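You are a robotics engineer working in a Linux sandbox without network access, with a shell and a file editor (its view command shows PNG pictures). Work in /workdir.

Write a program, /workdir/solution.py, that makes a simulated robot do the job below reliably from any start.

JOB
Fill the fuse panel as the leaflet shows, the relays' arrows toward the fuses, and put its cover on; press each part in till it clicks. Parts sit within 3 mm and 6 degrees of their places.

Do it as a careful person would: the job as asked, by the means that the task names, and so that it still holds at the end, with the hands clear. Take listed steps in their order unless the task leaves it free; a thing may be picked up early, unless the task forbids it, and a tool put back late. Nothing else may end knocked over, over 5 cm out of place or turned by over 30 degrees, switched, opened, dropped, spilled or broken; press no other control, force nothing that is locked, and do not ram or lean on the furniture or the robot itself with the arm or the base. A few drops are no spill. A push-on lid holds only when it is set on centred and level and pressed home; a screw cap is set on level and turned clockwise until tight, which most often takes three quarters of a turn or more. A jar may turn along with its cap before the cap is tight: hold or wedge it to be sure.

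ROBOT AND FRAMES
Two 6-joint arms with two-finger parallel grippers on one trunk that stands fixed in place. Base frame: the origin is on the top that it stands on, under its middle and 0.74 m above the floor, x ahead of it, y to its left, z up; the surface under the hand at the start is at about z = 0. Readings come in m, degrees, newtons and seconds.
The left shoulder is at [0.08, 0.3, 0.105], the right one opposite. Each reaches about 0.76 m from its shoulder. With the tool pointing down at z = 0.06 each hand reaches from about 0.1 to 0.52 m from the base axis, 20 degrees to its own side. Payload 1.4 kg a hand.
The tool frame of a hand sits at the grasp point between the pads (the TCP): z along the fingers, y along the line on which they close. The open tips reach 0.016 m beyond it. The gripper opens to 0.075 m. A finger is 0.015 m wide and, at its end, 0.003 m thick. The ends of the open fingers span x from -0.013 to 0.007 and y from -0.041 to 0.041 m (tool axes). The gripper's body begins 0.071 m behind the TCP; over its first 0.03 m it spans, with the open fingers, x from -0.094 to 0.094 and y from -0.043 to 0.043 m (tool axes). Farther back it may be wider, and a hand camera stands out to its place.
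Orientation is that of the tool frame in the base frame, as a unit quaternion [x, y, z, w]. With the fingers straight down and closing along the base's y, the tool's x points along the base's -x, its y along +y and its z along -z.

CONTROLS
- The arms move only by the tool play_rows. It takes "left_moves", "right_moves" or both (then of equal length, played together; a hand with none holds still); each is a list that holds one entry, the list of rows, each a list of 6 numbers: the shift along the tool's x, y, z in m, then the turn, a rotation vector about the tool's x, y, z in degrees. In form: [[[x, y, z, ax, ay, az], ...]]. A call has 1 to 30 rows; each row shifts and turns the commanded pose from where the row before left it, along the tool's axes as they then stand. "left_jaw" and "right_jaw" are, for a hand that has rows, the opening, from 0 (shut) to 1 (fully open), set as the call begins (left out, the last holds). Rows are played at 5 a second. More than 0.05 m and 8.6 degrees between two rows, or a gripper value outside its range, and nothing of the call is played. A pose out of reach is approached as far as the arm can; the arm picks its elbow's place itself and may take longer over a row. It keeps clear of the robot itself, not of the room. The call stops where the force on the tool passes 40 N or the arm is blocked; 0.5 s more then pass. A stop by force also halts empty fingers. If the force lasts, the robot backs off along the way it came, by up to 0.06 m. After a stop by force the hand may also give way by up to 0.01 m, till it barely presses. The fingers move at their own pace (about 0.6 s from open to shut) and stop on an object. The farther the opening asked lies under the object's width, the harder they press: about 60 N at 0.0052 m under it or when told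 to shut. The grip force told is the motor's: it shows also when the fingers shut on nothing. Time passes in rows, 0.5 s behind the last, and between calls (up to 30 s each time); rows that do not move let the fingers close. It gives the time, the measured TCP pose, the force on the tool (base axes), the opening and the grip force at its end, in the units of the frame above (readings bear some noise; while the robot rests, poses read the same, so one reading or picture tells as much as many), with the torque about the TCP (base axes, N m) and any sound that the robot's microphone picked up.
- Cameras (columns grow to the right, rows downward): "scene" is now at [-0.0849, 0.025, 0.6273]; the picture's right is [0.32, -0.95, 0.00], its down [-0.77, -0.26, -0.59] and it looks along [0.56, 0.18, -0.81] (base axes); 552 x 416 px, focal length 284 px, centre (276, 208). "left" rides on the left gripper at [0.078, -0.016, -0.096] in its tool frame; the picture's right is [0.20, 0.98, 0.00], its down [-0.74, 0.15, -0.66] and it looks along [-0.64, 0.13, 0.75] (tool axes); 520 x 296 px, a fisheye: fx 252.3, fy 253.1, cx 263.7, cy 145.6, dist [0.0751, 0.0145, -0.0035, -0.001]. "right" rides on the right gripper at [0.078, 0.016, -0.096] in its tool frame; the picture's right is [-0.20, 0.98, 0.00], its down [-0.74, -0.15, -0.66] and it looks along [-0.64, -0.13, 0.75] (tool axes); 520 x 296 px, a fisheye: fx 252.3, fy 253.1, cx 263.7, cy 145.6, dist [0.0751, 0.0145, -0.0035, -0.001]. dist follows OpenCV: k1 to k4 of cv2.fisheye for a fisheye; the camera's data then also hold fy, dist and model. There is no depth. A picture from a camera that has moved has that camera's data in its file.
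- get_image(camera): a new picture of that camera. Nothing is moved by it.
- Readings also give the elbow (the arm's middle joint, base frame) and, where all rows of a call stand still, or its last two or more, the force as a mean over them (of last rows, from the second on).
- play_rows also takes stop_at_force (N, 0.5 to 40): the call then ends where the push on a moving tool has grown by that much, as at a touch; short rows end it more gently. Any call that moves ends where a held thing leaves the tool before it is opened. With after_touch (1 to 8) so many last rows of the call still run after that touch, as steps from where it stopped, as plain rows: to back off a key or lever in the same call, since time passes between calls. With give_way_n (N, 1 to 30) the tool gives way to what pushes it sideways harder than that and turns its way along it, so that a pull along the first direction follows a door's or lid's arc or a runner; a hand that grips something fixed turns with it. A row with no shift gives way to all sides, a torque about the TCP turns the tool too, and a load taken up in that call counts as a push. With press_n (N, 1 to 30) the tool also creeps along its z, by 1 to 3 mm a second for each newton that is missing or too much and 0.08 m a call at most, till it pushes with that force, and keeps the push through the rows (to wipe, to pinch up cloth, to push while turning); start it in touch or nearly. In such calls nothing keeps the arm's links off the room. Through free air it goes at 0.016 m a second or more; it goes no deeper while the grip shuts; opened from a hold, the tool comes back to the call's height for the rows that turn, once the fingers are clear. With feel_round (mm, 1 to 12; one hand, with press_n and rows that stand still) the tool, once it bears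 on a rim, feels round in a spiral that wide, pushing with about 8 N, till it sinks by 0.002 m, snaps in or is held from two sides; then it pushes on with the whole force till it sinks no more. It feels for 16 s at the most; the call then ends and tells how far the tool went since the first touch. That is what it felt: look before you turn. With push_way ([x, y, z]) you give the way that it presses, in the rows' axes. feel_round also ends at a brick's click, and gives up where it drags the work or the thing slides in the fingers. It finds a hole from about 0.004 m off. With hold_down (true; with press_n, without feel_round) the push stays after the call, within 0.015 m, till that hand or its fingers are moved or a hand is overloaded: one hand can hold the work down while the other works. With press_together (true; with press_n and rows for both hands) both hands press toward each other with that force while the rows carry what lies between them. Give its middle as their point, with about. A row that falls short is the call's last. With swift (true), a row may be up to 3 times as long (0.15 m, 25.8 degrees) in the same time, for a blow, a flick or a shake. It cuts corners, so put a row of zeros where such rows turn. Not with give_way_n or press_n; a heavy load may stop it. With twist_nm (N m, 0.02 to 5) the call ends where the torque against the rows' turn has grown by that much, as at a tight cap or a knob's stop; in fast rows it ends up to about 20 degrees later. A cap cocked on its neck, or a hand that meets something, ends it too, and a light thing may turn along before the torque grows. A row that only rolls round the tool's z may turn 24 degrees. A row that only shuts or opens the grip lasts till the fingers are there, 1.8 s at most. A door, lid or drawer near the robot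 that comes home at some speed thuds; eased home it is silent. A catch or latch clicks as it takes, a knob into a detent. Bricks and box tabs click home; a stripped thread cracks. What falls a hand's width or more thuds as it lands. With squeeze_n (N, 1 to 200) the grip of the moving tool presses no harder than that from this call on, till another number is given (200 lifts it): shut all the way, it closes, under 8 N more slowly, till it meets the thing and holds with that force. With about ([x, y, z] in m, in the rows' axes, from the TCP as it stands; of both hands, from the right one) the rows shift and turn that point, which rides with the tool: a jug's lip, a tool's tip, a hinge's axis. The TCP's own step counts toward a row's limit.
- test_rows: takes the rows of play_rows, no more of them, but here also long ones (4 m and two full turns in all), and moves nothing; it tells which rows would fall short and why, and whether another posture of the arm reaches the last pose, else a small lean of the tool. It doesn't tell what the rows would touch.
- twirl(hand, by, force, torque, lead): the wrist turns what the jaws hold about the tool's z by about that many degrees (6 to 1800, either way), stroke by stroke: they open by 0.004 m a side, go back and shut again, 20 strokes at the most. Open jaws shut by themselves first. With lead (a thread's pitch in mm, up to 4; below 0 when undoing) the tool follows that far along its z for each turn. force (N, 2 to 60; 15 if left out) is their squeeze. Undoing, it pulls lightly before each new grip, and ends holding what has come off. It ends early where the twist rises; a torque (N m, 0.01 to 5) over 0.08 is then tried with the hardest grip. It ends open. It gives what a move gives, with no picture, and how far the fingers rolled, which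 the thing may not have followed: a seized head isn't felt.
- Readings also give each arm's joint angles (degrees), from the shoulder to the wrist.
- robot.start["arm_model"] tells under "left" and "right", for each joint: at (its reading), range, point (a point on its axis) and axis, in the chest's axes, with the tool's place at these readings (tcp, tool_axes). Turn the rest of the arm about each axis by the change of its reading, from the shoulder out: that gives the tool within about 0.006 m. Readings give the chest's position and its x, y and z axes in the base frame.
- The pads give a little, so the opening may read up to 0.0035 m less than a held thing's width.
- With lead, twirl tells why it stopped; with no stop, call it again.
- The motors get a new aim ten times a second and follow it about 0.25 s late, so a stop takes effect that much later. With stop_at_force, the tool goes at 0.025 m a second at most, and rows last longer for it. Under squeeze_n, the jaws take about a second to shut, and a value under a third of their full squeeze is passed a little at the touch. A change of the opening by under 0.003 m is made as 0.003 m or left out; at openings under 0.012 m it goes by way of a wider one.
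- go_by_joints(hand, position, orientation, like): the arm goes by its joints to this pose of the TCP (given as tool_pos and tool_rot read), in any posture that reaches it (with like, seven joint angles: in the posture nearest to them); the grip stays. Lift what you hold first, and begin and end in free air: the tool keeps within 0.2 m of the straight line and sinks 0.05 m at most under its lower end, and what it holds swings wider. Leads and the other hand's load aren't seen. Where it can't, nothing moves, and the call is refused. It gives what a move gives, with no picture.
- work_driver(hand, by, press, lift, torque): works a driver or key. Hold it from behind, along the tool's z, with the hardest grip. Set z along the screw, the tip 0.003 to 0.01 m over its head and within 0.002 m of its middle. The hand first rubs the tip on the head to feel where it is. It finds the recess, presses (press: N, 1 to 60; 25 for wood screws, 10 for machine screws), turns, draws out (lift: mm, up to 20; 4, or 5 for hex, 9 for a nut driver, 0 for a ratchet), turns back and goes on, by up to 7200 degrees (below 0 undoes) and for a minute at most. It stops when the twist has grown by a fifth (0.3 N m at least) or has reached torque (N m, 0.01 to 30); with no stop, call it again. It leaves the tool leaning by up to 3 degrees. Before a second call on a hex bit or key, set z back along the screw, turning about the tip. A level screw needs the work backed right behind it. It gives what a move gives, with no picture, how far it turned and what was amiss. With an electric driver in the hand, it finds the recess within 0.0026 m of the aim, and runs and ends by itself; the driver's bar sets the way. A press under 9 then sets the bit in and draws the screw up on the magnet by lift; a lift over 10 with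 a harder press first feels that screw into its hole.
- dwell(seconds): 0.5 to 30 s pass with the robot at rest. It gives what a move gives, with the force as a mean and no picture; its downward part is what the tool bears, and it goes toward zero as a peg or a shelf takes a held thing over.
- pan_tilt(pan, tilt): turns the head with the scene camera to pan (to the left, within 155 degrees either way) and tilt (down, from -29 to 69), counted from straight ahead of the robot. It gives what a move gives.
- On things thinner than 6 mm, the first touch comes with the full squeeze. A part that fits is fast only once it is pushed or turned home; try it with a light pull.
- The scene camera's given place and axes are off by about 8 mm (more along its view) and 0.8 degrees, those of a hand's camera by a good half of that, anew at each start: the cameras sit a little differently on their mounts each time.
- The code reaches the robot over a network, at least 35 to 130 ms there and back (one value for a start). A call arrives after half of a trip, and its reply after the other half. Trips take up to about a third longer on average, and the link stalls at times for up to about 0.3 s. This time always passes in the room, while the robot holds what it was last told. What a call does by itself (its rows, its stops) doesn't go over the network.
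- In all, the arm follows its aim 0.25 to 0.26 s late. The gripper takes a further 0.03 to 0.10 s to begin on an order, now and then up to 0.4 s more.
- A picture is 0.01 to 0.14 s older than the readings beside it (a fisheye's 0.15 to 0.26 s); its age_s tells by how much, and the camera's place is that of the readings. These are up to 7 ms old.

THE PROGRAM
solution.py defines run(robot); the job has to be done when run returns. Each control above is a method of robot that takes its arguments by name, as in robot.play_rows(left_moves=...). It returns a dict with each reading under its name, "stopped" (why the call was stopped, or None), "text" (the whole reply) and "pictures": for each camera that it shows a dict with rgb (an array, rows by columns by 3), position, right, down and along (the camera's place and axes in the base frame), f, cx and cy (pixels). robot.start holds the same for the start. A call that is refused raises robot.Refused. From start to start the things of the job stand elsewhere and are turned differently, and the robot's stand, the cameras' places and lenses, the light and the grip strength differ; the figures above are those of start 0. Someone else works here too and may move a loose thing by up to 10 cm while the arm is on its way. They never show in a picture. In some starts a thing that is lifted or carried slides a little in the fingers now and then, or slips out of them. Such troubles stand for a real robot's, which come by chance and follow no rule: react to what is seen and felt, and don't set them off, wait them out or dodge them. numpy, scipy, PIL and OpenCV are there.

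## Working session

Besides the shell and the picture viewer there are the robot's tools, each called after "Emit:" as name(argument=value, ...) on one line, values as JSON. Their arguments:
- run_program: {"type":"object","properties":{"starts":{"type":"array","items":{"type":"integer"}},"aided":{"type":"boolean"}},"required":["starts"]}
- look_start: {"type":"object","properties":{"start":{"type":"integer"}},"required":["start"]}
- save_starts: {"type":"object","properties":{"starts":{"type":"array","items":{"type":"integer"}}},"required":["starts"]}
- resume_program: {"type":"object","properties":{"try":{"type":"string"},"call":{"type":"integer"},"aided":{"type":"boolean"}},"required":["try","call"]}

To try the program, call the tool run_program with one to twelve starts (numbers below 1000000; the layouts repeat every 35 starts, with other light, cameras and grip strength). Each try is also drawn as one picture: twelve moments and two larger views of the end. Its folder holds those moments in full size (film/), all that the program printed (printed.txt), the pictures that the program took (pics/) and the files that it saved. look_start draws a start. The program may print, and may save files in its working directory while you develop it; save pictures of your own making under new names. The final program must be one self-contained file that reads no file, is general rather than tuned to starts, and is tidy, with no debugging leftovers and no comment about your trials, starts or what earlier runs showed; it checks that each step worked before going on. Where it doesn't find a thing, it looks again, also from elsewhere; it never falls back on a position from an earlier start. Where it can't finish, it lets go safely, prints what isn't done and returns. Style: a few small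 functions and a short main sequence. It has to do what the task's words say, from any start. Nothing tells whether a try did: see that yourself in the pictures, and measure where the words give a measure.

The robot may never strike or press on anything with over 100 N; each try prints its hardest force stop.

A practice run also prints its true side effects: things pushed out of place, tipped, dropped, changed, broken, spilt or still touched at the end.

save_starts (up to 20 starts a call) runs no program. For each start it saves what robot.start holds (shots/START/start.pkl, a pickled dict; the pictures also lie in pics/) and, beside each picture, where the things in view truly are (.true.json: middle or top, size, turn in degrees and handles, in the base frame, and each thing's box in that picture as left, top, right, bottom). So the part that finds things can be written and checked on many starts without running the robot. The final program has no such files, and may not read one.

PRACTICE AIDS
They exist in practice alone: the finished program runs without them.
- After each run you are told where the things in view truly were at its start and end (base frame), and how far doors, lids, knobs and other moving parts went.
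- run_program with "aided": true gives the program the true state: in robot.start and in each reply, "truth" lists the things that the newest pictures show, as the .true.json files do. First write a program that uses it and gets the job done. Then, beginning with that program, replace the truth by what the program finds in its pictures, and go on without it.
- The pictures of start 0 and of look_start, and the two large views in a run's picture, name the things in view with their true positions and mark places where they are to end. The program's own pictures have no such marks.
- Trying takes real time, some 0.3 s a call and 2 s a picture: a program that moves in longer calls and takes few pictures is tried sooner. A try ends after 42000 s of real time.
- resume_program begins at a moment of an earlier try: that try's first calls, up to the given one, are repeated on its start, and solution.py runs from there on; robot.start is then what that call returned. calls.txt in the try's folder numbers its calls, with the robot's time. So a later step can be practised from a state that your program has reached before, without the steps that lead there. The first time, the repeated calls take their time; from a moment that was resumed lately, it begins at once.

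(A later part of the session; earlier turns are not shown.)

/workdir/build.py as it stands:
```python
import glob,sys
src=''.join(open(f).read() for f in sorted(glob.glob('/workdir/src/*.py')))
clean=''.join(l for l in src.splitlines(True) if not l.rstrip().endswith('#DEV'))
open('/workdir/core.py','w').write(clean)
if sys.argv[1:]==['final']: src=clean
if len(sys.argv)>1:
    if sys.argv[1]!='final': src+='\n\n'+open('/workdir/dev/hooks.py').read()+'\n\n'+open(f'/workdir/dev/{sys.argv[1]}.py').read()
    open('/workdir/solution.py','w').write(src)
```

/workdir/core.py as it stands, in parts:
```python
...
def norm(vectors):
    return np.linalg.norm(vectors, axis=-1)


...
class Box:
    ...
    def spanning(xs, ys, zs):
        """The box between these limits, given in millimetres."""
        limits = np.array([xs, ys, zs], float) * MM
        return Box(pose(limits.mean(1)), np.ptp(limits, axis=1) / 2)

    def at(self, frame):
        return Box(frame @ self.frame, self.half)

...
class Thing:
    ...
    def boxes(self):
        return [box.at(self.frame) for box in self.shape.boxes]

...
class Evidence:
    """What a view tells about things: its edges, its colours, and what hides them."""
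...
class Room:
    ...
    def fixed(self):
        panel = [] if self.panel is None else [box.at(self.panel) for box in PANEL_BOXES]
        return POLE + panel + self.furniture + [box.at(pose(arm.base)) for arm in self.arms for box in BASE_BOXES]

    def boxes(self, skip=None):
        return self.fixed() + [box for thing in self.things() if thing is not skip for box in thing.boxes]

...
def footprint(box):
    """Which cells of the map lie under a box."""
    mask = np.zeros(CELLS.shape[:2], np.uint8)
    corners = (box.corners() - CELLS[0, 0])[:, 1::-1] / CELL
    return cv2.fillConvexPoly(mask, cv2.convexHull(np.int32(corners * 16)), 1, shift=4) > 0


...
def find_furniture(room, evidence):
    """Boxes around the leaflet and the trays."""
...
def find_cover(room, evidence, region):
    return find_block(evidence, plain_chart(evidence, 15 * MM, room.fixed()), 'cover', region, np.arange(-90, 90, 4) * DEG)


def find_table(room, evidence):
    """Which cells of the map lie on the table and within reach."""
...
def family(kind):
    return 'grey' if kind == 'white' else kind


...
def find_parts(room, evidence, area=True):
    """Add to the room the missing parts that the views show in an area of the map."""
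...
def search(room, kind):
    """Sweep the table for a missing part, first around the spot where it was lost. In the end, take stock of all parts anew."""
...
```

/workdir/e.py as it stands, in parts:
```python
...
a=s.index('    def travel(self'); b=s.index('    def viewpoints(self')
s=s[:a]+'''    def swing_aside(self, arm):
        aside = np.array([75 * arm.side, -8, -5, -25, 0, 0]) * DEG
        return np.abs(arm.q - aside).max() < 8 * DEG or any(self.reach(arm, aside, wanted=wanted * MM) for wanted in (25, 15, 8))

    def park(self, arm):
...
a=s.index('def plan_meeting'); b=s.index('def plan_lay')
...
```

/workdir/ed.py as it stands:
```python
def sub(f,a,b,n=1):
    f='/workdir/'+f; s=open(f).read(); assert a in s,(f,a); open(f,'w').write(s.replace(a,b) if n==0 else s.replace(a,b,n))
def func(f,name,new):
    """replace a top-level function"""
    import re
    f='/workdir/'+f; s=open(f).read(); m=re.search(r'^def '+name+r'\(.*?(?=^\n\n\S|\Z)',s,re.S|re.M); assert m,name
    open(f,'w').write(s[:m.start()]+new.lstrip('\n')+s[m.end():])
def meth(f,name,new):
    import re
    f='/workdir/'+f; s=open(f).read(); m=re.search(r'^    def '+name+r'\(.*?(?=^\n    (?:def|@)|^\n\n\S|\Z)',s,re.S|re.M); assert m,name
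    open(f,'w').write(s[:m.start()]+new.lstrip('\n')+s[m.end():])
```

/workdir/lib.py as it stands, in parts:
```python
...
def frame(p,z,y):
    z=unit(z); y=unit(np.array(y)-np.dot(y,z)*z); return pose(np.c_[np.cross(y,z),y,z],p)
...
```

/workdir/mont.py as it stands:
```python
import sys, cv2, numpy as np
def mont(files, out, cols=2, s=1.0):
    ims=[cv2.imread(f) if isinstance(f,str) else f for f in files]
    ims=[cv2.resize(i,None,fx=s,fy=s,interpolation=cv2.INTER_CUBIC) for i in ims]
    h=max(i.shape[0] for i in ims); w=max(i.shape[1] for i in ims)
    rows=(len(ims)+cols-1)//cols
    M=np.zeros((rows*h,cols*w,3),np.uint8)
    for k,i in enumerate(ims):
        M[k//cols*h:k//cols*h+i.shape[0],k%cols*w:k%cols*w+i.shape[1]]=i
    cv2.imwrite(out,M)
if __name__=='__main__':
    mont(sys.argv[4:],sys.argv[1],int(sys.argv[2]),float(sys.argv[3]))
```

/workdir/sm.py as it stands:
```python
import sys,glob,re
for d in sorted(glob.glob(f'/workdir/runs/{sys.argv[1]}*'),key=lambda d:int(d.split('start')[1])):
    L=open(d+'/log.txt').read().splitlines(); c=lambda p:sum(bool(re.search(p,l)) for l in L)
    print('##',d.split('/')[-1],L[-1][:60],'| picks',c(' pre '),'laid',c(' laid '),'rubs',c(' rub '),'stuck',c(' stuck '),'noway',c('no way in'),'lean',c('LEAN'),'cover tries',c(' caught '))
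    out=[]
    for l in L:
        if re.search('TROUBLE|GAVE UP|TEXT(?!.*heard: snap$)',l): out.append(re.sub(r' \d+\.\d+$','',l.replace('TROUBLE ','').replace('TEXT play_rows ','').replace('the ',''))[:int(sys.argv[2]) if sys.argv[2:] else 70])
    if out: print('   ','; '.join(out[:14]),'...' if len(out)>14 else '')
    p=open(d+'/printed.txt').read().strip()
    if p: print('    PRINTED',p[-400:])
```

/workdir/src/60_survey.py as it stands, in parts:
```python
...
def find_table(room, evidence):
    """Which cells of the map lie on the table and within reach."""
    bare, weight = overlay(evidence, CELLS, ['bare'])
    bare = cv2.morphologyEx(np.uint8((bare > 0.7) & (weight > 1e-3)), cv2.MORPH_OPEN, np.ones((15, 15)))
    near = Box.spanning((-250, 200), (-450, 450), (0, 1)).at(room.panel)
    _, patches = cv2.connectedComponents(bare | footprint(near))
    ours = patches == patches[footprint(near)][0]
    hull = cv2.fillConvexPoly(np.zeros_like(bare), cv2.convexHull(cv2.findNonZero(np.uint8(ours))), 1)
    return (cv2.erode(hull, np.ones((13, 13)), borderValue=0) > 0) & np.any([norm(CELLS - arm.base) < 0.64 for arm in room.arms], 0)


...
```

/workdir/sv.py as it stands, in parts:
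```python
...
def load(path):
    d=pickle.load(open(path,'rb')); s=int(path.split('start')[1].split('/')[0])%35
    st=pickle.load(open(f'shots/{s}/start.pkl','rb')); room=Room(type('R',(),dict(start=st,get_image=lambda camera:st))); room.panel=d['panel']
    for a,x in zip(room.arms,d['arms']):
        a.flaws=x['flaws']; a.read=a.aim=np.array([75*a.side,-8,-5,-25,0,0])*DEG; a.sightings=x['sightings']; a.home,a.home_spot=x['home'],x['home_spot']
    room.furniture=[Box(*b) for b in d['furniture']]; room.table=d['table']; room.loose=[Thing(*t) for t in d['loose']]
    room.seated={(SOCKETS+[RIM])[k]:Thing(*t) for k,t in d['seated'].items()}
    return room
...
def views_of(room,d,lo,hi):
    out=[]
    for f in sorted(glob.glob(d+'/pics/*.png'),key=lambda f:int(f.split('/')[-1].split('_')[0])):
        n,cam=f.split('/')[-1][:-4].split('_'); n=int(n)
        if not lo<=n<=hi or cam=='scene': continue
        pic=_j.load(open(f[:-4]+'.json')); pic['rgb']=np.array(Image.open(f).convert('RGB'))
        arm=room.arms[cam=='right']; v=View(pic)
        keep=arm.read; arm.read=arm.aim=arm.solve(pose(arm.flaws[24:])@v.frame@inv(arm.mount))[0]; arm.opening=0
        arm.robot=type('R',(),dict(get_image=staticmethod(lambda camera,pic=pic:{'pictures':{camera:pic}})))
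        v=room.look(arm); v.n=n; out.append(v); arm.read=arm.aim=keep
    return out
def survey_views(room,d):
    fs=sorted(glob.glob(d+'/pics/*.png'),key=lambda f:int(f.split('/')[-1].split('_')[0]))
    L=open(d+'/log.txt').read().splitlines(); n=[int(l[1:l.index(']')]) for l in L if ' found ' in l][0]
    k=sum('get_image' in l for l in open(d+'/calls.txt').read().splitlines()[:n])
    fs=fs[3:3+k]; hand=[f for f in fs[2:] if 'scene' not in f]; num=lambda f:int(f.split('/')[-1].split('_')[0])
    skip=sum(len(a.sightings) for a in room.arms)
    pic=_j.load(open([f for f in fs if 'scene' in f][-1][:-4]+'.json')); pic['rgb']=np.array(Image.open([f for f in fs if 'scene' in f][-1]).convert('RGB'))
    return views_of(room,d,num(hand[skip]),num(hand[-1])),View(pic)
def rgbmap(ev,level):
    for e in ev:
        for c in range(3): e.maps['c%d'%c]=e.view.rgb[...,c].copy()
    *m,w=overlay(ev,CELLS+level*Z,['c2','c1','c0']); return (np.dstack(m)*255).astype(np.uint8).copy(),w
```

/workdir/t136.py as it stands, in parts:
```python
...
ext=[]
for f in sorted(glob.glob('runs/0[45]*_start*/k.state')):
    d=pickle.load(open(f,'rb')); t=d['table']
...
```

```bash
cd /workdir && for s in 131 136 137 138 139 140; do mkdir -p keepsv/059_start$s/pics; cp runs/059_start$s/{k.state,log.txt,calls.txt} keepsv/059_start$s/; cp runs/059_start$s/pics/{0,1,2}[0-9][0-9]_* keepsv/059_start$s/pics/; done; mkdir -p keepsv/059_start135; cp runs/059_start135/{k.state,log.txt,calls.txt} keepsv/059_start135; mv keep135 keepsv/059_start135/pics
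cat > t137.py <<'E'
from sv import *
import sv,core,sys
from multiprocessing import Pool
def one(args):
    s,target=args
    d=f'keepsv/059_start{s}'
    room=load(d+'/k.state'); ref=list(room.loose); fur=room.furniture; tab=room.table
    views,scene=survey_views(room,d)
    side=[v.frame[1,3] for v in views]
    names={int(f.split('/')[-1].split('_')[0]):f.split('_')[-1][:-4] for f in glob.glob(d+'/pics/*.png')}
    for arm in room.arms:
        vs=[v for v in views if names[v.n]==arm.name]
        if target and not (s==135 and arm.name=='left'):
            g=target/vs[-1].table[1]
            for v in vs: v.rgb=np.uint8((v.rgb*g).clip(0,255))
            arm.tables=[t for t in map(table_colour,vs) if t is not None]
            for v in vs: v.table=np.median(arm.tables,0)
    room.furniture=[]; room.loose=[]
    ev=[Evidence(v,room.fixed()) for v in views]
    room.furniture=find_furniture(room,ev)
    cover=find_cover(room, ev, Box.spanning((-100, 300), (-500, -100), (-40, -40)).at(room.panel))
    room.loose=[cover] if cover else []
    room.table=find_table(room,ev)
    find_parts(room,[Evidence(v,room.fixed()) for v in views])
    miss=[t.kind for t in ref if not any(family(o.kind)==family(t.kind) and norm(o.middle-t.middle)<0.012 for o in room.loose)]
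    false=[(o.kind,round(float(o.likeness),2)) for o in room.loose if not any(family(o.kind)==family(t.kind) and norm(o.middle-t.middle)<0.012 for t in ref)]
    m,w=rgbmap(ev,0)
    for mask,c in [(room.table,(0,0,255))]+[(footprint(b),(255,0,0)) for b in room.furniture]+[(footprint(t.boxes[0]),(0,160,0)) for t in room.loose]:
        cv2.drawContours(m,cv2.findContours(np.uint8(mask),cv2.RETR_LIST,cv2.CHAIN_APPROX_SIMPLE)[0],-1,c,1)
    cv2.imwrite(f'v/g{s}_{target}.png',m[::-1,::-1])
    return f'{s} {target} table {views[-1].table.round()} fur {len(room.furniture)} {[int(norm(a.frame[:3,3]-b.frame[:3,3])*1000) for a,b in zip(fur,room.furniture)]} area {room.table.sum()/tab.sum():.2f} miss {miss} false {false}'
if __name__=='__main__':
    with Pool(4) as p:
        for r in p.imap(one,[(s,int(t)) for t in sys.argv[1:] for s in (131,135,136,137,138,139,140)]): print(r,flush=True)
E
nproc; time python3 t137.py 0 245 270
```

```text
2
131 0 table [188. 166. 128.] fur 4 [5, 5, 0, 1] area 1.00 miss [] false []
135 0 table [225. 198. 163.] fur 4 [0, 0, 1, 2] area 1.00 miss [] false []
136 0 table [166. 154. 128.] fur 4 [0, 0, 1, 1] area 1.00 miss [] false []
137 0 table [202. 178. 145.] fur 4 [0, 0, 1, 0] area 1.01 miss [] false []
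138 0 table [191. 170. 134.] fur 4 [7, 7, 1, 1] area 1.00 miss [] false []
139 0 table [173. 151. 111.] fur 4 [25, 25, 4, 0] area 1.00 miss [] false []
140 0 table [202. 174. 130.] fur 4 [0, 0, 1, 1] area 1.00 miss [] false []
131 245 table [231. 202. 155.] fur 4 [5, 5, 0, 1] area 0.90 miss ['orange', 'yellow', 'white'] false [('yellow', 1.2), ('white', 0.73)]
135 245 table [225. 198. 163.] fur 4 [4, 4, 1, 0] area 0.99 miss ['orange', 'yellow'] false [('yellow', 1.16)]
136 245 table [237. 218. 180.] fur 4 [0, 0, 1, 1] area 0.94 miss ['orange'] false [('orange', 1.07)]
137 245 table [232. 204. 162.] fur 4 [116, 116, 0, 0] area 0.84 miss ['red'] false [('red', 1.01)]
138 245 table [227. 200. 157.] fur 4 [7, 7, 1, 1] area 0.78 miss ['grey'] false [('grey', 1.0)]
139 245 table [205. 178. 133.] fur 4 [7, 8, 1, 0] area 0.75 miss [] false []
140 245 table [212. 183. 143.] fur 4 [0, 0, 1, 1] area 0.77 miss ['cover', 'orange', 'grey', 'white', 'grey'] false [('cover', 0.0), ('grey', 0.78), ('grey', 0.74), ('grey', 0.76)]
131 270 table [224. 195. 152.] fur 4 [69, 69, 3, 1] area 0.78 miss ['orange', 'green', 'blue', 'white'] false [('grey', 0.75)]
135 270 table [225. 198. 163.] fur 4 [0, 0, 1, 0] area 0.77 miss ['orange', 'yellow', 'white', 'white'] false [('yellow', 1.16), ('grey', 0.81), ('grey', 0.64)]
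136 270 table [234. 214. 176.] fur 4 [0, 0, 1, 2] area 0.77 miss ['orange'] false [('orange', 1.07)]
137 270 table [225. 200. 160.] fur 4 [114, 114, 1, 1] area 0.68 miss ['orange', 'yellow', 'blue'] false [('yellow', 0.95)]
138 270 table [222. 200. 157.] fur 4 [7, 7, 1, 1] area 0.48 miss [] false []
139 270 table [186. 164. 126.] fur 4 [237, 256, 1, 0] area 0.71 miss ['cover', 'white', 'grey'] false [('cover', 0.0), ('white', 0.8), ('white', 0.7)]
140 270 table [198. 174. 135.] fur 4 [0, 0, 1, 4] area 0.59 miss ['cover', 'orange', 'orange', 'grey', 'grey'] false [('cover', 0.0), ('grey', 0.77), ('grey', 0.68)]
real	4m28.702s
user	8m39.298s
sys	0m1.305s
```

Emit:
save_starts(starts=[1000,1001,1002,1003,1004,1005,1006,1007,1008,1009,1010,1011,1012,1013,1014,1015,1016,1017,1018,1019])

```text
shots/1000: start.pkl, pics/000_scene.true.json, pics/000_right.true.json, pics/000_left.true.json
shots/1001: start.pkl, pics/000_scene.true.json, pics/000_right.true.json, pics/000_left.true.json
shots/1002: start.pkl, pics/000_scene.true.json, pics/000_right.true.json, pics/000_left.true.json
shots/1003: start.pkl, pics/000_scene.true.json, pics/000_right.true.json, pics/000_left.true.json
shots/1004: start.pkl, pics/000_scene.true.json, pics/000_right.true.json, pics/000_left.true.json
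shots/1005: start.pkl, pics/000_scene.true.json, pics/000_right.true.json, pics/000_left.true.json
shots/1006: start.pkl, pics/000_scene.true.json, pics/000_right.true.json, pics/000_left.true.json
shots/1007: start.pkl, pics/000_scene.true.json, pics/000_right.true.json, pics/000_left.true.json
shots/1008: start.pkl, pics/000_scene.true.json, pics/000_right.true.json, pics/000_left.true.json
shots/1009: start.pkl, pics/000_scene.true.json, pics/000_right.true.json, pics/000_left.true.json
shots/1010: start.pkl, pics/000_scene.true.json, pics/000_right.true.json, pics/000_left.true.json
shots/1011: start.pkl, pics/000_scene.true.json, pics/000_right.true.json, pics/000_left.true.json
shots/1012: start.pkl, pics/000_scene.true.json, pics/000_right.true.json, pics/000_left.true.json
shots/1013: start.pkl, pics/000_scene.true.json, pics/000_right.true.json, pics/000_left.true.json
shots/1014: start.pkl, pics/000_scene.true.json, pics/000_right.true.json, pics/000_left.true.json
shots/1015: start.pkl, pics/000_scene.true.json, pics/000_right.true.json, pics/000_left.true.json
shots/1016: start.pkl, pics/000_scene.true.json, pics/000_right.true.json, pics/000_left.true.json
shots/1017: start.pkl, pics/000_scene.true.json, pics/000_right.true.json, pics/000_left.true.json
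shots/1018: start.pkl, pics/000_scene.true.json, pics/000_right.true.json, pics/000_left.true.json
shots/1019: start.pkl, pics/000_scene.true.json, pics/000_right.true.json, pics/000_left.true.json
```

Emit:
save_starts(starts=[1020,1021,1022,1023,1024,1025,1026,1027,1028,1029,1030,1031,1032,1033,1034,1035,1036,1037,1038,1039])

```text
shots/1020: start.pkl, pics/000_scene.true.json, pics/000_right.true.json, pics/000_left.true.json
shots/1021: start.pkl, pics/000_scene.true.json, pics/000_right.true.json, pics/000_left.true.json
shots/1022: start.pkl, pics/000_scene.true.json, pics/000_right.true.json, pics/000_left.true.json
shots/1023: start.pkl, pics/000_scene.true.json, pics/000_right.true.json, pics/000_left.true.json
shots/1024: start.pkl, pics/000_scene.true.json, pics/000_right.true.json, pics/000_left.true.json
shots/1025: start.pkl, pics/000_scene.true.json, pics/000_right.true.json, pics/000_left.true.json
shots/1026: start.pkl, pics/000_scene.true.json, pics/000_right.true.json, pics/000_left.true.json
shots/1027: start.pkl, pics/000_scene.true.json, pics/000_right.true.json, pics/000_left.true.json
shots/1028: start.pkl, pics/000_scene.true.json, pics/000_right.true.json, pics/000_left.true.json
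shots/1029: start.pkl, pics/000_scene.true.json, pics/000_right.true.json, pics/000_left.true.json
shots/1030: start.pkl, pics/000_scene.true.json, pics/000_right.true.json, pics/000_left.true.json
shots/1031: start.pkl, pics/000_scene.true.json, pics/000_right.true.json, pics/000_left.true.json
shots/1032: start.pkl, pics/000_scene.true.json, pics/000_right.true.json, pics/000_left.true.json
shots/1033: start.pkl, pics/000_scene.true.json, pics/000_right.true.json, pics/000_left.true.json
shots/1034: start.pkl, pics/000_scene.true.json, pics/000_right.true.json, pics/000_left.true.json
shots/1035: start.pkl, pics/000_scene.true.json, pics/000_right.true.json, pics/000_left.true.json
shots/1036: start.pkl, pics/000_scene.true.json, pics/000_right.true.json, pics/000_left.true.json
shots/1037: start.pkl, pics/000_scene.true.json, pics/000_right.true.json, pics/000_left.true.json
shots/1038: start.pkl, pics/000_scene.true.json, pics/000_right.true.json, pics/000_left.true.json
shots/1039: start.pkl, pics/000_scene.true.json, pics/000_right.true.json, pics/000_left.true.json
```

Emit:
save_starts(starts=[1040,1041,1042,1043,1044,1045,1046,1047,1048,1049,1050,1051,1052,1053,1054,1055,1056,1057,1058,1059])

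```text
shots/1040: start.pkl, pics/000_scene.true.json, pics/000_right.true.json, pics/000_left.true.json
shots/1041: start.pkl, pics/000_scene.true.json, pics/000_right.true.json, pics/000_left.true.json
shots/1042: start.pkl, pics/000_scene.true.json, pics/000_right.true.json, pics/000_left.true.json
shots/1043: start.pkl, pics/000_scene.true.json, pics/000_right.true.json, pics/000_left.true.json
shots/1044: start.pkl, pics/000_scene.true.json, pics/000_right.true.json, pics/000_left.true.json
shots/1045: start.pkl, pics/000_scene.true.json, pics/000_right.true.json, pics/000_left.true.json
shots/1046: start.pkl, pics/000_scene.true.json, pics/000_right.true.json, pics/000_left.true.json
shots/1047: start.pkl, pics/000_scene.true.json, pics/000_right.true.json, pics/000_left.true.json
shots/1048: start.pkl, pics/000_scene.true.json, pics/000_right.true.json, pics/000_left.true.json
shots/1049: start.pkl, pics/000_scene.true.json, pics/000_right.true.json, pics/000_left.true.json
shots/1050: start.pkl, pics/000_scene.true.json, pics/000_right.true.json, pics/000_left.true.json
shots/1051: start.pkl, pics/000_scene.true.json, pics/000_right.true.json, pics/000_left.true.json
shots/1052: start.pkl, pics/000_scene.true.json, pics/000_right.true.json, pics/000_left.true.json
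shots/1053: start.pkl, pics/000_scene.true.json, pics/000_right.true.json, pics/000_left.true.json
shots/1054: start.pkl, pics/000_scene.true.json, pics/000_right.true.json, pics/000_left.true.json
shots/1055: start.pkl, pics/000_scene.true.json, pics/000_right.true.json, pics/000_left.true.json
shots/1056: start.pkl, pics/000_scene.true.json, pics/000_right.true.json, pics/000_left.true.json
shots/1057: start.pkl, pics/000_scene.true.json, pics/000_right.true.json, pics/000_left.true.json
shots/1058: start.pkl, pics/000_scene.true.json, pics/000_right.true.json, pics/000_left.true.json
shots/1059: start.pkl, pics/000_scene.true.json, pics/000_right.true.json, pics/000_left.true.json
```

```bash
cd /workdir && cat > t138.py <<'E'
import glob,re,cv2,numpy as np
seen={}
for f in glob.glob('shots/*/pics/*_left.png')+glob.glob('runs/*/pics/000_left.png'):
    s=int(re.search(r'(?:shots/|start)(\d+)',f).group(1))
    if s in seen: continue
    seen[s]=[int(np.percentile(cv2.imread(f.replace('left',c))[:160,60:460,1],70)) for c in ('left','right')]
print(len(seen))
for c in (0,1):
    v=sorted(seen.items(),key=lambda x:-x[1][c]); print([(s,o[c]) for s,o in v[:12]],'...',[(s,o[c]) for s,o in v[-8:]], np.median([o[c] for s,o in v]))
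E
python3 t138.py; python3 mont.py v/g.png 3 0.75 v/g135_0.png v/g137_245.png v/g140_245.png v/g139_270.png v/g131_270.png v/g135_270.png
```

```text
128
[(135, 253), (1018, 231), (1019, 199), (11, 199), (124, 195), (1022, 192), (123, 191), (1006, 188), (19, 188), (1012, 187), (25, 186), (1021, 186)] ... [(1029, 123), (1032, 123), (1000, 121), (34, 121), (1015, 115), (10, 115), (120, 111), (119, 99)] 153.0
[(1013, 248), (1053, 227), (3, 207), (14, 200), (118, 196), (24, 195), (1012, 194), (1019, 189), (35, 187), (1030, 184), (30, 180), (1054, 179)] ... [(1031, 126), (1044, 125), (126, 124), (1026, 122), (2, 120), (1027, 120), (28, 120), (1038, 111)] 153.0
```

View /workdir/v/g.png

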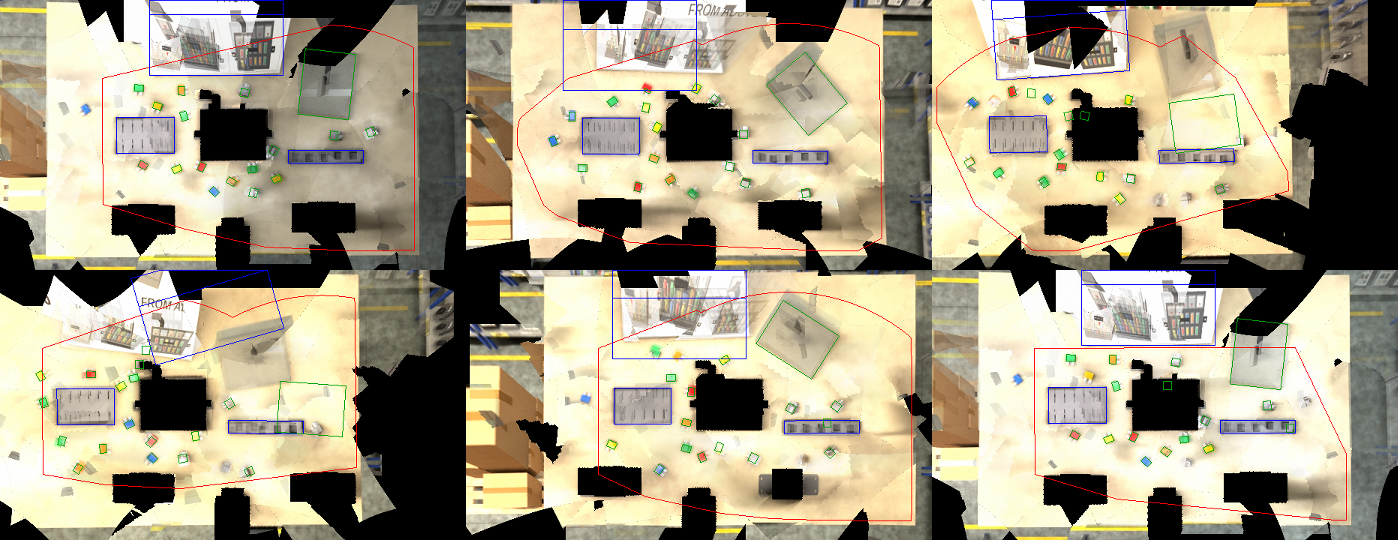

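```bash
cd /workdir && python3 mont.py v/g2.png 3 0.8 shots/1013/pics/000_{left,right,scene}.png shots/1053/pics/000_right.png shots/1018/pics/000_left.png shots/3/pics/000_right.png
cat > e.py <<'E'
from ed import *
sub('src/60_survey.py',"Box.spanning((-250, 200), (-450, 450), (0, 1))","Box.spanning((-300, 250), (-560, 560), (0, 1))")
E
python3 e.py; python3 build.py d1; cat dev/d1.py 2>/dev/null | head -80; ls dev
```

```text
import json as _json
CFG = _json.load(open('/workdir/dev/cfg.json')); DATA = []
class Enough(Exception): pass
def progress(room):
    keep(room, f'k{len(room.seated)}'); log('=== seated', len(room.seated), 'cpu', int(_time.process_time())); CFG['n'] -= 1
    if CFG['n'] <= 0: raise Enough()
_lean = Arm.lean
def _quiet(a, *r):
    a.pushing = 1
    try: return _lean(a, *r)
    finally: a.pushing = 0
Arm.lean = _quiet
def _logsend(a, aims, *r, **k):
    _send(a, aims, *r, **k); DATA.append((a.name, a.read, a.aim, a.reply[a.name + '_wrist_force'], a.reply[a.name + '_torque']))
    if np.abs(a.aim - a.read).max() > 2.5 * DEG and not getattr(a, 'pushing', 0): log('LEAN', a.name, len(aims), (a.aim - a.read) / DEG, a.read / DEG)
Arm.send = _logsend
def begin(robot):
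    import glob
    start = robot.start
    if start['time'] == 0:
        room = Room(robot); survey(room); keep(room, 'k'); return room
    t0 = start['time']; c = [(abs(float(f.split('/')[-1].split('_')[0]) - t0) + 1000 * abs(float(f.split('_')[-2]) - start['left_tool_pos'][0]) + 1000 * abs(float(f.split('_')[-1]) - start['right_tool_pos'][0]), f) for f in glob.glob('/workdir/states/*')]
    if CFG.get('state'):
        room = restore(robot, glob.glob('/workdir/states/' + CFG['state'])[0])
        for a in room.arms:
            a.note(start); a.aim = a.sent = a.read; a.anchor()
        recover(room)
        if CFG.get('lost'): room.lost = np.array(CFG['lost'])
        return room
    assert min(c)[0] < 3, min(c)
    room = restore(robot, min(c)[1])
    if room.lost is None: room.lost = room.panel[:3, 3]
    return room
_insert = insert
def insert(room, arm, socket):
    keep(room, f'i{len(room.seated)}'); log('insert', arm.name, SOCKETS.index(socket), 'axis', closing_axis(inv(arm.load.frame)))
    if CFG.get('stop_at_insert'): raise Enough()
    return _insert(room, arm, socket)
def run(robot):
    robot = Spy(robot); room = begin(robot)
    try:
        for arm in room.arms:
            if arm.load and arm.load.kind == 'cover': close(room, arm)
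        for i in CFG.get('rows', (0, 1, 2)): persist(room, fill, ROWS[i], CFG.get('tries', 14))
        if CFG.get('cover'): log('=== cover'); persist(room, cover_up, [RIM], CFG.get('tries', 14))
    except Trouble as t: log('GAVE UP', t)
    except Enough: pass
    finally: _pk.dump(DATA, open('data.pk', 'wb'))
    stand_clear(room)
    log('END', len(room.seated), robot.t, 'cpu', int(_time.process_time()), 'MB', __import__('resource').getrusage(0).ru_maxrss // 1024)
cfg.json
common.py
d1.py
d2.py
d3.py
e1.py
e10.py
e11.py
e12.py
e2.py
e2b.py
e3.py
e4.py
e5.py
e6.py
e7.py
e8.py
e9.py
hooks.py
```

View /workdir/v/g2.png

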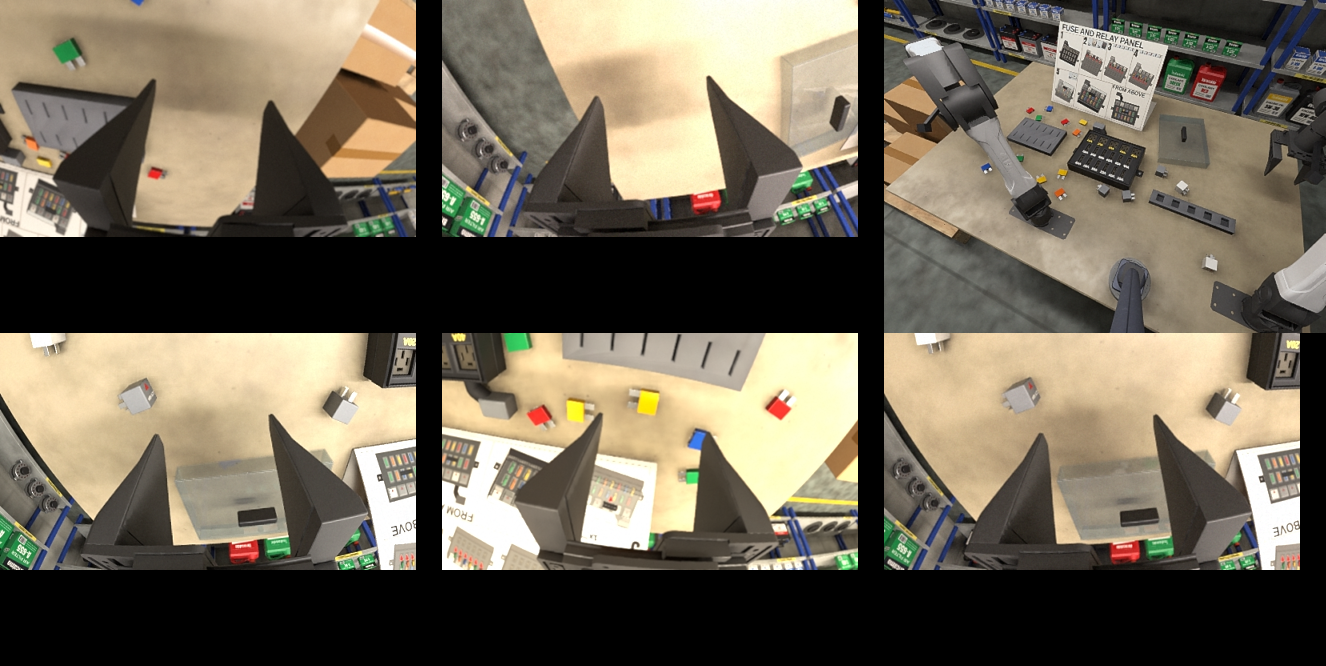

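Emit:
run_program(starts=[1013,1053,1018])

```text
start 1013: the program ran to its end; ended at 3010 s after 2010 calls; force stops 1, the hardest at 48 N; side effects: none; picture: runs/063_start1013/film.png
truly, at the start (base frame, m): fifty amp fuse middle [0.439, 0.609, 0.005], turned 75.0 degrees; thirty amp fuse middle [0.109, 0.418, 0.005], turned 15.0 degrees; twenty amp fuse middle [0.471, 0.366, 0.005], turned -6.0 degrees; sixty amp fuse middle [0.129, 0.566, 0.005], turned -118.0 degrees; forty amp fuse middle [0.403, 0.358, 0.005], turned -102.0 degrees; thirty amp fuse middle [0.214, 0.494, 0.005], turned 26.0 degrees; twenty amp fuse middle [0.213, 0.318, 0.005], turned -170.0 degrees; sixty amp fuse middle [0.478, 0.54, 0.005], turned 102.0 degrees; fifty amp fuse middle [0.434, 0.43, 0.005], turned -117.0 degrees; twenty amp fuse middle [0.17, 0.373, 0.005], turned 49.0 degrees; forty amp fuse middle [0.146, 0.283, 0.005], turned -118.0 degrees; thirty amp fuse middle [0.415, 0.539, 0.005], turned -68.0 degrees; grey relay middle [0.222, 0.083, 0.014], turned -58.0 degrees; white relay middle [0.128, -0.179, 0.014], turned 3.0 degrees; grey relay middle [0.354, 0.012, 0.014], turned -91.0 degrees; grey relay middle [0.21, 0.166, 0.014], turned 76.0 degrees
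truly, at the end (base frame, m): fifty amp fuse middle [0.279, 0.215, 0.039], turned 90.0 degrees; thirty amp fuse middle [0.331, 0.245, 0.039], turned 90.0 degrees; twenty amp fuse middle [0.279, 0.185, 0.039], turned 90.0 degrees; sixty amp fuse middle [0.331, 0.185, 0.039], turned 90.0 degrees; forty amp fuse middle [0.279, 0.155, 0.039], turned 90.0 degrees; thirty amp fuse middle [0.331, 0.125, 0.039], turned 90.0 degrees; twenty amp fuse middle [0.331, 0.215, 0.039], turned 90.0 degrees; sixty amp fuse middle [0.279, 0.245, 0.039], turned 90.0 degrees; fifty amp fuse middle [0.331, 0.275, 0.039], turned 90.0 degrees; twenty amp fuse middle [0.279, 0.275, 0.039], turned 90.0 degrees; forty amp fuse middle [0.331, 0.155, 0.039], turned 90.0 degrees; thirty amp fuse middle [0.279, 0.125, 0.039], turned 90.0 degrees; grey relay middle [0.383, 0.158, 0.042], turned -90.0 degrees; white relay middle [0.383, 0.116, 0.042], turned -90.0 degrees; grey relay middle [0.383, 0.2, 0.041], turned -91.0 degrees; grey relay middle [0.383, 0.285, 0.042], turned -90.0 degrees

start 1053: the program ran to its end; ended at 3288 s after 2119 calls; force stops 0; side effects: none; picture: runs/063_start1053/film.png
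truly, at the start (base frame, m): fifty amp fuse middle [0.477, 0.153, 0.005], turned 30.0 degrees; thirty amp fuse middle [0.545, 0.377, 0.005], turned -72.0 degrees; twenty amp fuse middle [0.427, 0.284, 0.005], turned -90.0 degrees; sixty amp fuse middle [0.47, 0.373, 0.005], turned 84.0 degrees; forty amp fuse middle [0.234, 0.184, 0.005], turned -134.0 degrees; thirty amp fuse middle [0.367, 0.133, 0.005], turned -170.0 degrees; sixty amp fuse middle [0.184, -0.088, 0.005], turned -21.0 degrees; fifty amp fuse middle [0.391, 0.455, 0.005], turned 164.0 degrees; twenty amp fuse middle [0.455, 0.21, 0.005], turned 88.0 degrees; forty amp fuse middle [0.202, 0.021, 0.005], turned -86.0 degrees; thirty amp fuse middle [0.115, 0.018, 0.005], turned -164.0 degrees; grey relay middle [0.159, -0.207, 0.014], turned -145.0 degrees; white relay middle [0.117, -0.045, 0.014], turned 45.0 degrees; grey relay middle [0.395, -0.384, 0.014], turned -80.0 degrees; grey relay middle [0.439, -0.142, 0.014], turned 155.0 degrees; white relay middle [0.299, -0.462, 0.014], turned -13.0 degrees
truly, at the end (base frame, m): fifty amp fuse middle [0.331, 0.075, 0.039], turned 90.0 degrees; thirty amp fuse middle [0.279, -0.075, 0.038], turned 90.0 degrees; twenty amp fuse middle [0.279, 0.075, 0.039], turned 90.0 degrees; forty amp fuse middle [0.279, -0.045, 0.039], turned -90.0 degrees; sixty amp fuse middle [0.331, -0.015, 0.039], turned 90.0 degrees; fifty amp fuse middle [0.279, 0.015, 0.039], turned -90.0 degrees; twenty amp fuse middle [0.279, -0.015, 0.039], turned 90.0 degrees; forty amp fuse middle [0.331, -0.045, 0.039], turned 90.0 degrees; thirty amp fuse middle [0.331, -0.075, 0.039], turned 90.0 degrees; grey relay middle [0.383, -0.042, 0.041], turned -89.0 degrees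; white relay middle [0.383, -0.084, 0.042], turned -89.0 degrees; grey relay middle [0.383, 0.0, 0.041], turned -90.0 degrees; grey relay middle [0.383, 0.084, 0.042], turned -91.0 degrees; white relay middle [0.383, 0.042, 0.042], turned -90.0 degrees; clear cover middle [0.326, 0.0, 0.068], turned -90.0 degrees

start 1018: the program ran to its end; ended at 3107 s after 1930 calls; force stops 1, the hardest at 40 N; side effects: none; picture: runs/063_start1018/film.png
truly, at the start (base frame, m): fifty amp fuse middle [0.477, 0.153, 0.005], turned 30.0 degrees; thirty amp fuse middle [0.545, 0.377, 0.005], turned -72.0 degrees; twenty amp fuse middle [0.427, 0.284, 0.005], turned -90.0 degrees; sixty amp fuse middle [0.47, 0.373, 0.005], turned 84.0 degrees; forty amp fuse middle [0.234, 0.184, 0.005], turned -134.0 degrees; thirty amp fuse middle [0.367, 0.133, 0.005], turned -170.0 degrees; twenty amp fuse middle [0.183, 0.41, 0.005], turned 25.0 degrees; sixty amp fuse middle [0.184, -0.088, 0.005], turned -21.0 degrees; fifty amp fuse middle [0.391, 0.455, 0.005], turned 164.0 degrees; twenty amp fuse middle [0.455, 0.21, 0.005], turned 88.0 degrees; forty amp fuse middle [0.202, 0.021, 0.005], turned -86.0 degrees; thirty amp fuse middle [0.115, 0.018, 0.005], turned -164.0 degrees; grey relay middle [0.159, -0.207, 0.014], turned -145.0 degrees; white relay middle [0.117, -0.045, 0.014], turned 45.0 degrees; grey relay middle [0.395, -0.384, 0.014], turned -80.0 degrees; grey relay middle [0.439, -0.142, 0.014], turned 155.0 degrees
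truly, at the end (base frame, m): fifty amp fuse middle [0.331, 0.075, 0.039], turned 90.0 degrees; thirty amp fuse middle [0.279, -0.075, 0.039], turned 90.0 degrees; twenty amp fuse middle [0.279, -0.015, 0.038], turned 90.0 degrees; sixty amp fuse middle [0.279, 0.045, 0.039], turned 90.0 degrees; forty amp fuse middle [0.279, -0.045, 0.038], turned 90.0 degrees; thirty amp fuse middle [0.331, 0.045, 0.038], turned 90.0 degrees; twenty amp fuse middle [0.279, 0.075, 0.039], turned 90.0 degrees; fifty amp fuse middle [0.279, 0.015, 0.039], turned 90.0 degrees; forty amp fuse middle [0.331, -0.045, 0.039], turned 90.0 degrees; thirty amp fuse middle [0.331, -0.075, 0.038], turned 90.0 degrees; grey relay middle [0.383, -0.042, 0.042], turned -90.0 degrees; white relay middle [0.383, 0.042, 0.041], turned -90.0 degrees; grey relay middle [0.383, 0.0, 0.042], turned -91.0 degrees; grey relay middle [0.383, 0.084, 0.041], turned -91.0 degrees; white relay middle [0.383, -0.084, 0.041], turned -90.0 degrees; clear cover middle [0.326, 0.0, 0.068], turned -90.0 degrees
```

```bash
cd /workdir && for s in 1013 1053 1018; do mkdir -p keepsv/059_start$s/pics; cp runs/063_start$s/{k.state,log.txt,calls.txt} keepsv/059_start$s/; cp runs/063_start$s/pics/{0,1,2}[0-9][0-9]_* keepsv/059_start$s/pics/; done; python3 sm.py 063 60 | cut -c1-400; grep -h " found \|searched\|\] cover" runs/063_*/log.txt | cut -c1-200; sed -i 's/for s in (131,135,136,137,138,139,140)/for s in ((131,135,136,137,138,139,140)+(1013,1053,1018)*(t=="0"))/; s/Pool(4)/Pool(2)/; s/<0.012/<0.02/g' t137.py; python3 t137.py 0 | tail -3; python3 mont.py v/g.png 2 1 v/g135_0.png v/g1013_0.png v/g1053_0.png v/g1018_0.png; grep -A40 "=== cover" runs/059_start138/log.txt | cut -c1-170
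```

```text
## 063_start1013 [2010] END 18 3010.2 cpu 330 MB 258 | picks 31 laid 12 rubs 19 stuck 0 noway 0 lean 1 cover tries 1
    [306]  left hand out of reach, approached as far as arm can:; [306] left arm fell short; [595]  left hand out of reach, approached as far as arm can:; [679]  left hand out of reach, approached as far as arm can: 
## 063_start1018 [1930] END 18 3107.0 cpu 324 MB 260 | picks 22 laid 3 rubs 18 stuck 1 noway 0 lean 1 cover tries 1
    [654] left hand met something on its way to grey part 
## 063_start1053 [2119] END 18 3288.2 cpu 398 MB 303 | picks 24 laid 4 rubs 25 stuck 2 noway 0 lean 3 cover tries 1
    [491] left hand met something on its way to grey part; [1048] row 10 (right hand): held thing left tool; [1048] right arm was stopped: stopped in row 10 (right hand) 
[210] found cover red red orange orange yellow yellow yellow green green green blue blue grey grey grey white grey
[1909] cover 8 [527.2 -81.4 54.7] 15.59
[1966] cover 8 [431.5 -45.5 54.7] 4.31
[206] found red red orange orange yellow yellow yellow green green green blue blue white grey grey white grey
[1770] cover 6 None
[1890] cover 27 [601.8 -261.4 54.7] 89.38
[191] found cover red red orange orange yellow yellow yellow green green green blue blue grey white grey grey white
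[1073] searched red 4 [335.1 67.1 53.8] 0.9 10.3
[1446] searched orange 4
[1519] searched orange 20
[1585] searched orange 35
[2077] cover 7 [602.9 -264.5 54.7] 89.58
1013 0 table [190. 168. 136.] fur 4 [5, 5, 1, 6] area 1.00 miss [] false []
1053 0 table [215. 195. 161.] fur 4 [0, 0, 0, 0] area 1.00 miss [] false []
1018 0 table [225. 198. 149.] fur 4 [5, 5, 0, 1] area 1.04 miss [] false []
[2021] === cover
[2050] cover 6 [530.8 -23.5 54.7] 14.61
[2060] pre cover left 0 tilt 40 open 35.0 q 0.71 cost 2.63
[2061] LEAN left 1 [0.3 -2.7 1.2 -2.0 -0.6 -0.7] [-42.8 50.5 -41.2 -28.3 31.8 49.4]
[2066] down [0.6 -0.2 4.2]
[2069] load [-0.4 -1.2 5.2 1.0 0.3 0.2] 0.71
[2069] kept c t 3172.0
[2079] labels [ 3  9 10] rms 0.14 [2.8 1.3 -0.0 0.1 0.2 -0.4]
[2085] labels [ 2  3  8  9 10] rms 0.14 [2.5 1.7 -0.2 0.4 0.5 -0.6]
[2087] labels [2 8 9] rms 0.16 [4.1 1.5 -0.9 0.2 0.2 -0.2]
[2087] caught [1 1 0] False [-2.7 1.2 -15.0 -0.6 -0.9 -1.2]
[2091] pressed False 28 F 36.1 3207.9
[2092] eased 5.86 [-1.0 -0.7 0.2]
[2093] labels [ 2  8  9 10] rms 0.14 [2.1 0.7 -0.3 0.2 0.3 -0.4]
[2093] resting [0.0 1.2 -0.0 0.0 0.0 0.8] [0.1 0.9 11.8 1.2 0.2 0.8]
[2099] labels [ 3  9 10] rms 0.14 [2.6 0.9 -0.0 0.0 0.3 -0.3]
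[2104] labels [ 2  3  8  9 10] rms 0.13 [2.4 1.3 -0.7 0.3 0.5 -0.4]
[2106] labels [ 2  8  9 10] rms 0.18 [3.3 0.3 -0.2 0.3 0.5 -0.4]
[2106] caught [-1 -1  0] False [-0.7 0.6 -0.7 -0.8 -0.0 0.2]
[2110] pressed False 28 F 17.4 3235.1
[2111] eased 0.79 [-1.3 0.6 -1.6]
[2112] labels [ 2  3  7  8  9 10] rms 0.1 [2.4 0.9 0.1 0.5 0.5 -0.5]
[2112] resting [0.5 2.7 -0.0 -0.0 -0.0 -0.6] [0.5 2.6 -8.4 -0.6 0.0 -0.6]
[2119] labels [ 2  3  4  9 10] rms 0.11 [2.6 1.4 -0.1 0.2 0.6 -0.5]
[2125] labels [ 2  3  8  9 10] rms 0.14 [2.5 1.9 0.1 0.4 0.5 -0.5]
[2127] labels [ 2  3  7  8  9 10] rms 0.12 [2.1 0.8 0.4 0.6 0.5 -0.5]
[2127] caught [ 1 -1  0] False [-1.6 0.6 -3.0 -0.9 -0.3 -0.1]
[2131] pressed False 28 F 21.8 3264.5
[2132] eased 2.1 [0.3 -0.2 -0.8]
[2133] labels [ 2  3  7  8  9 10] rms 0.12 [2.0 0.8 0.5 0.6 0.5 -0.4]
[2133] resting [0.2 0.4 -0.0 0.0 0.0 0.0] [0.2 0.4 -0.1 0.4 -0.1 0.0]
[2140] labels [ 3  4  9 10] rms 0.11 [1.7 0.7 -0.4 0.0 0.4 -0.3]
[2146] labels [ 2  3  4  8  9 10] rms 0.11 [1.8 1.4 -0.7 0.2 0.6 -0.4]
[2148] labels [ 1  2  3  7  8  9 10] rms 0.11 [2.4 1.3 -0.3 0.5 0.6 -0.4]
[2148] caught [-1  1  0] False [0.1 -6.0 -2.6 1.4 0.9 -0.4]
[2152] pressed False 28 F 25.0 3293.9
[2153] eased 5.57 [-0.9 -1.0 0.7]
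[2154] labels [ 1  2  3  7  8  9 10] rms 0.11 [2.2 1.0 -0.4 0.6 0.6 -0.5]
[2154] resting [0.2 2.0 -0.0 -0.0 -0.0 -0.5] [0.2 2.0 -0.6 -1.3 -1.4 -0.5]
[2161] labels [ 3  9 10] rms 0.14 [2.9 1.2 0.4 0.1 0.2 -0.4]
[2167] labels [ 2  3  8  9 10] rms 0.12 [2.1 1.6 0.0 0.4 0.4 -0.4]
```

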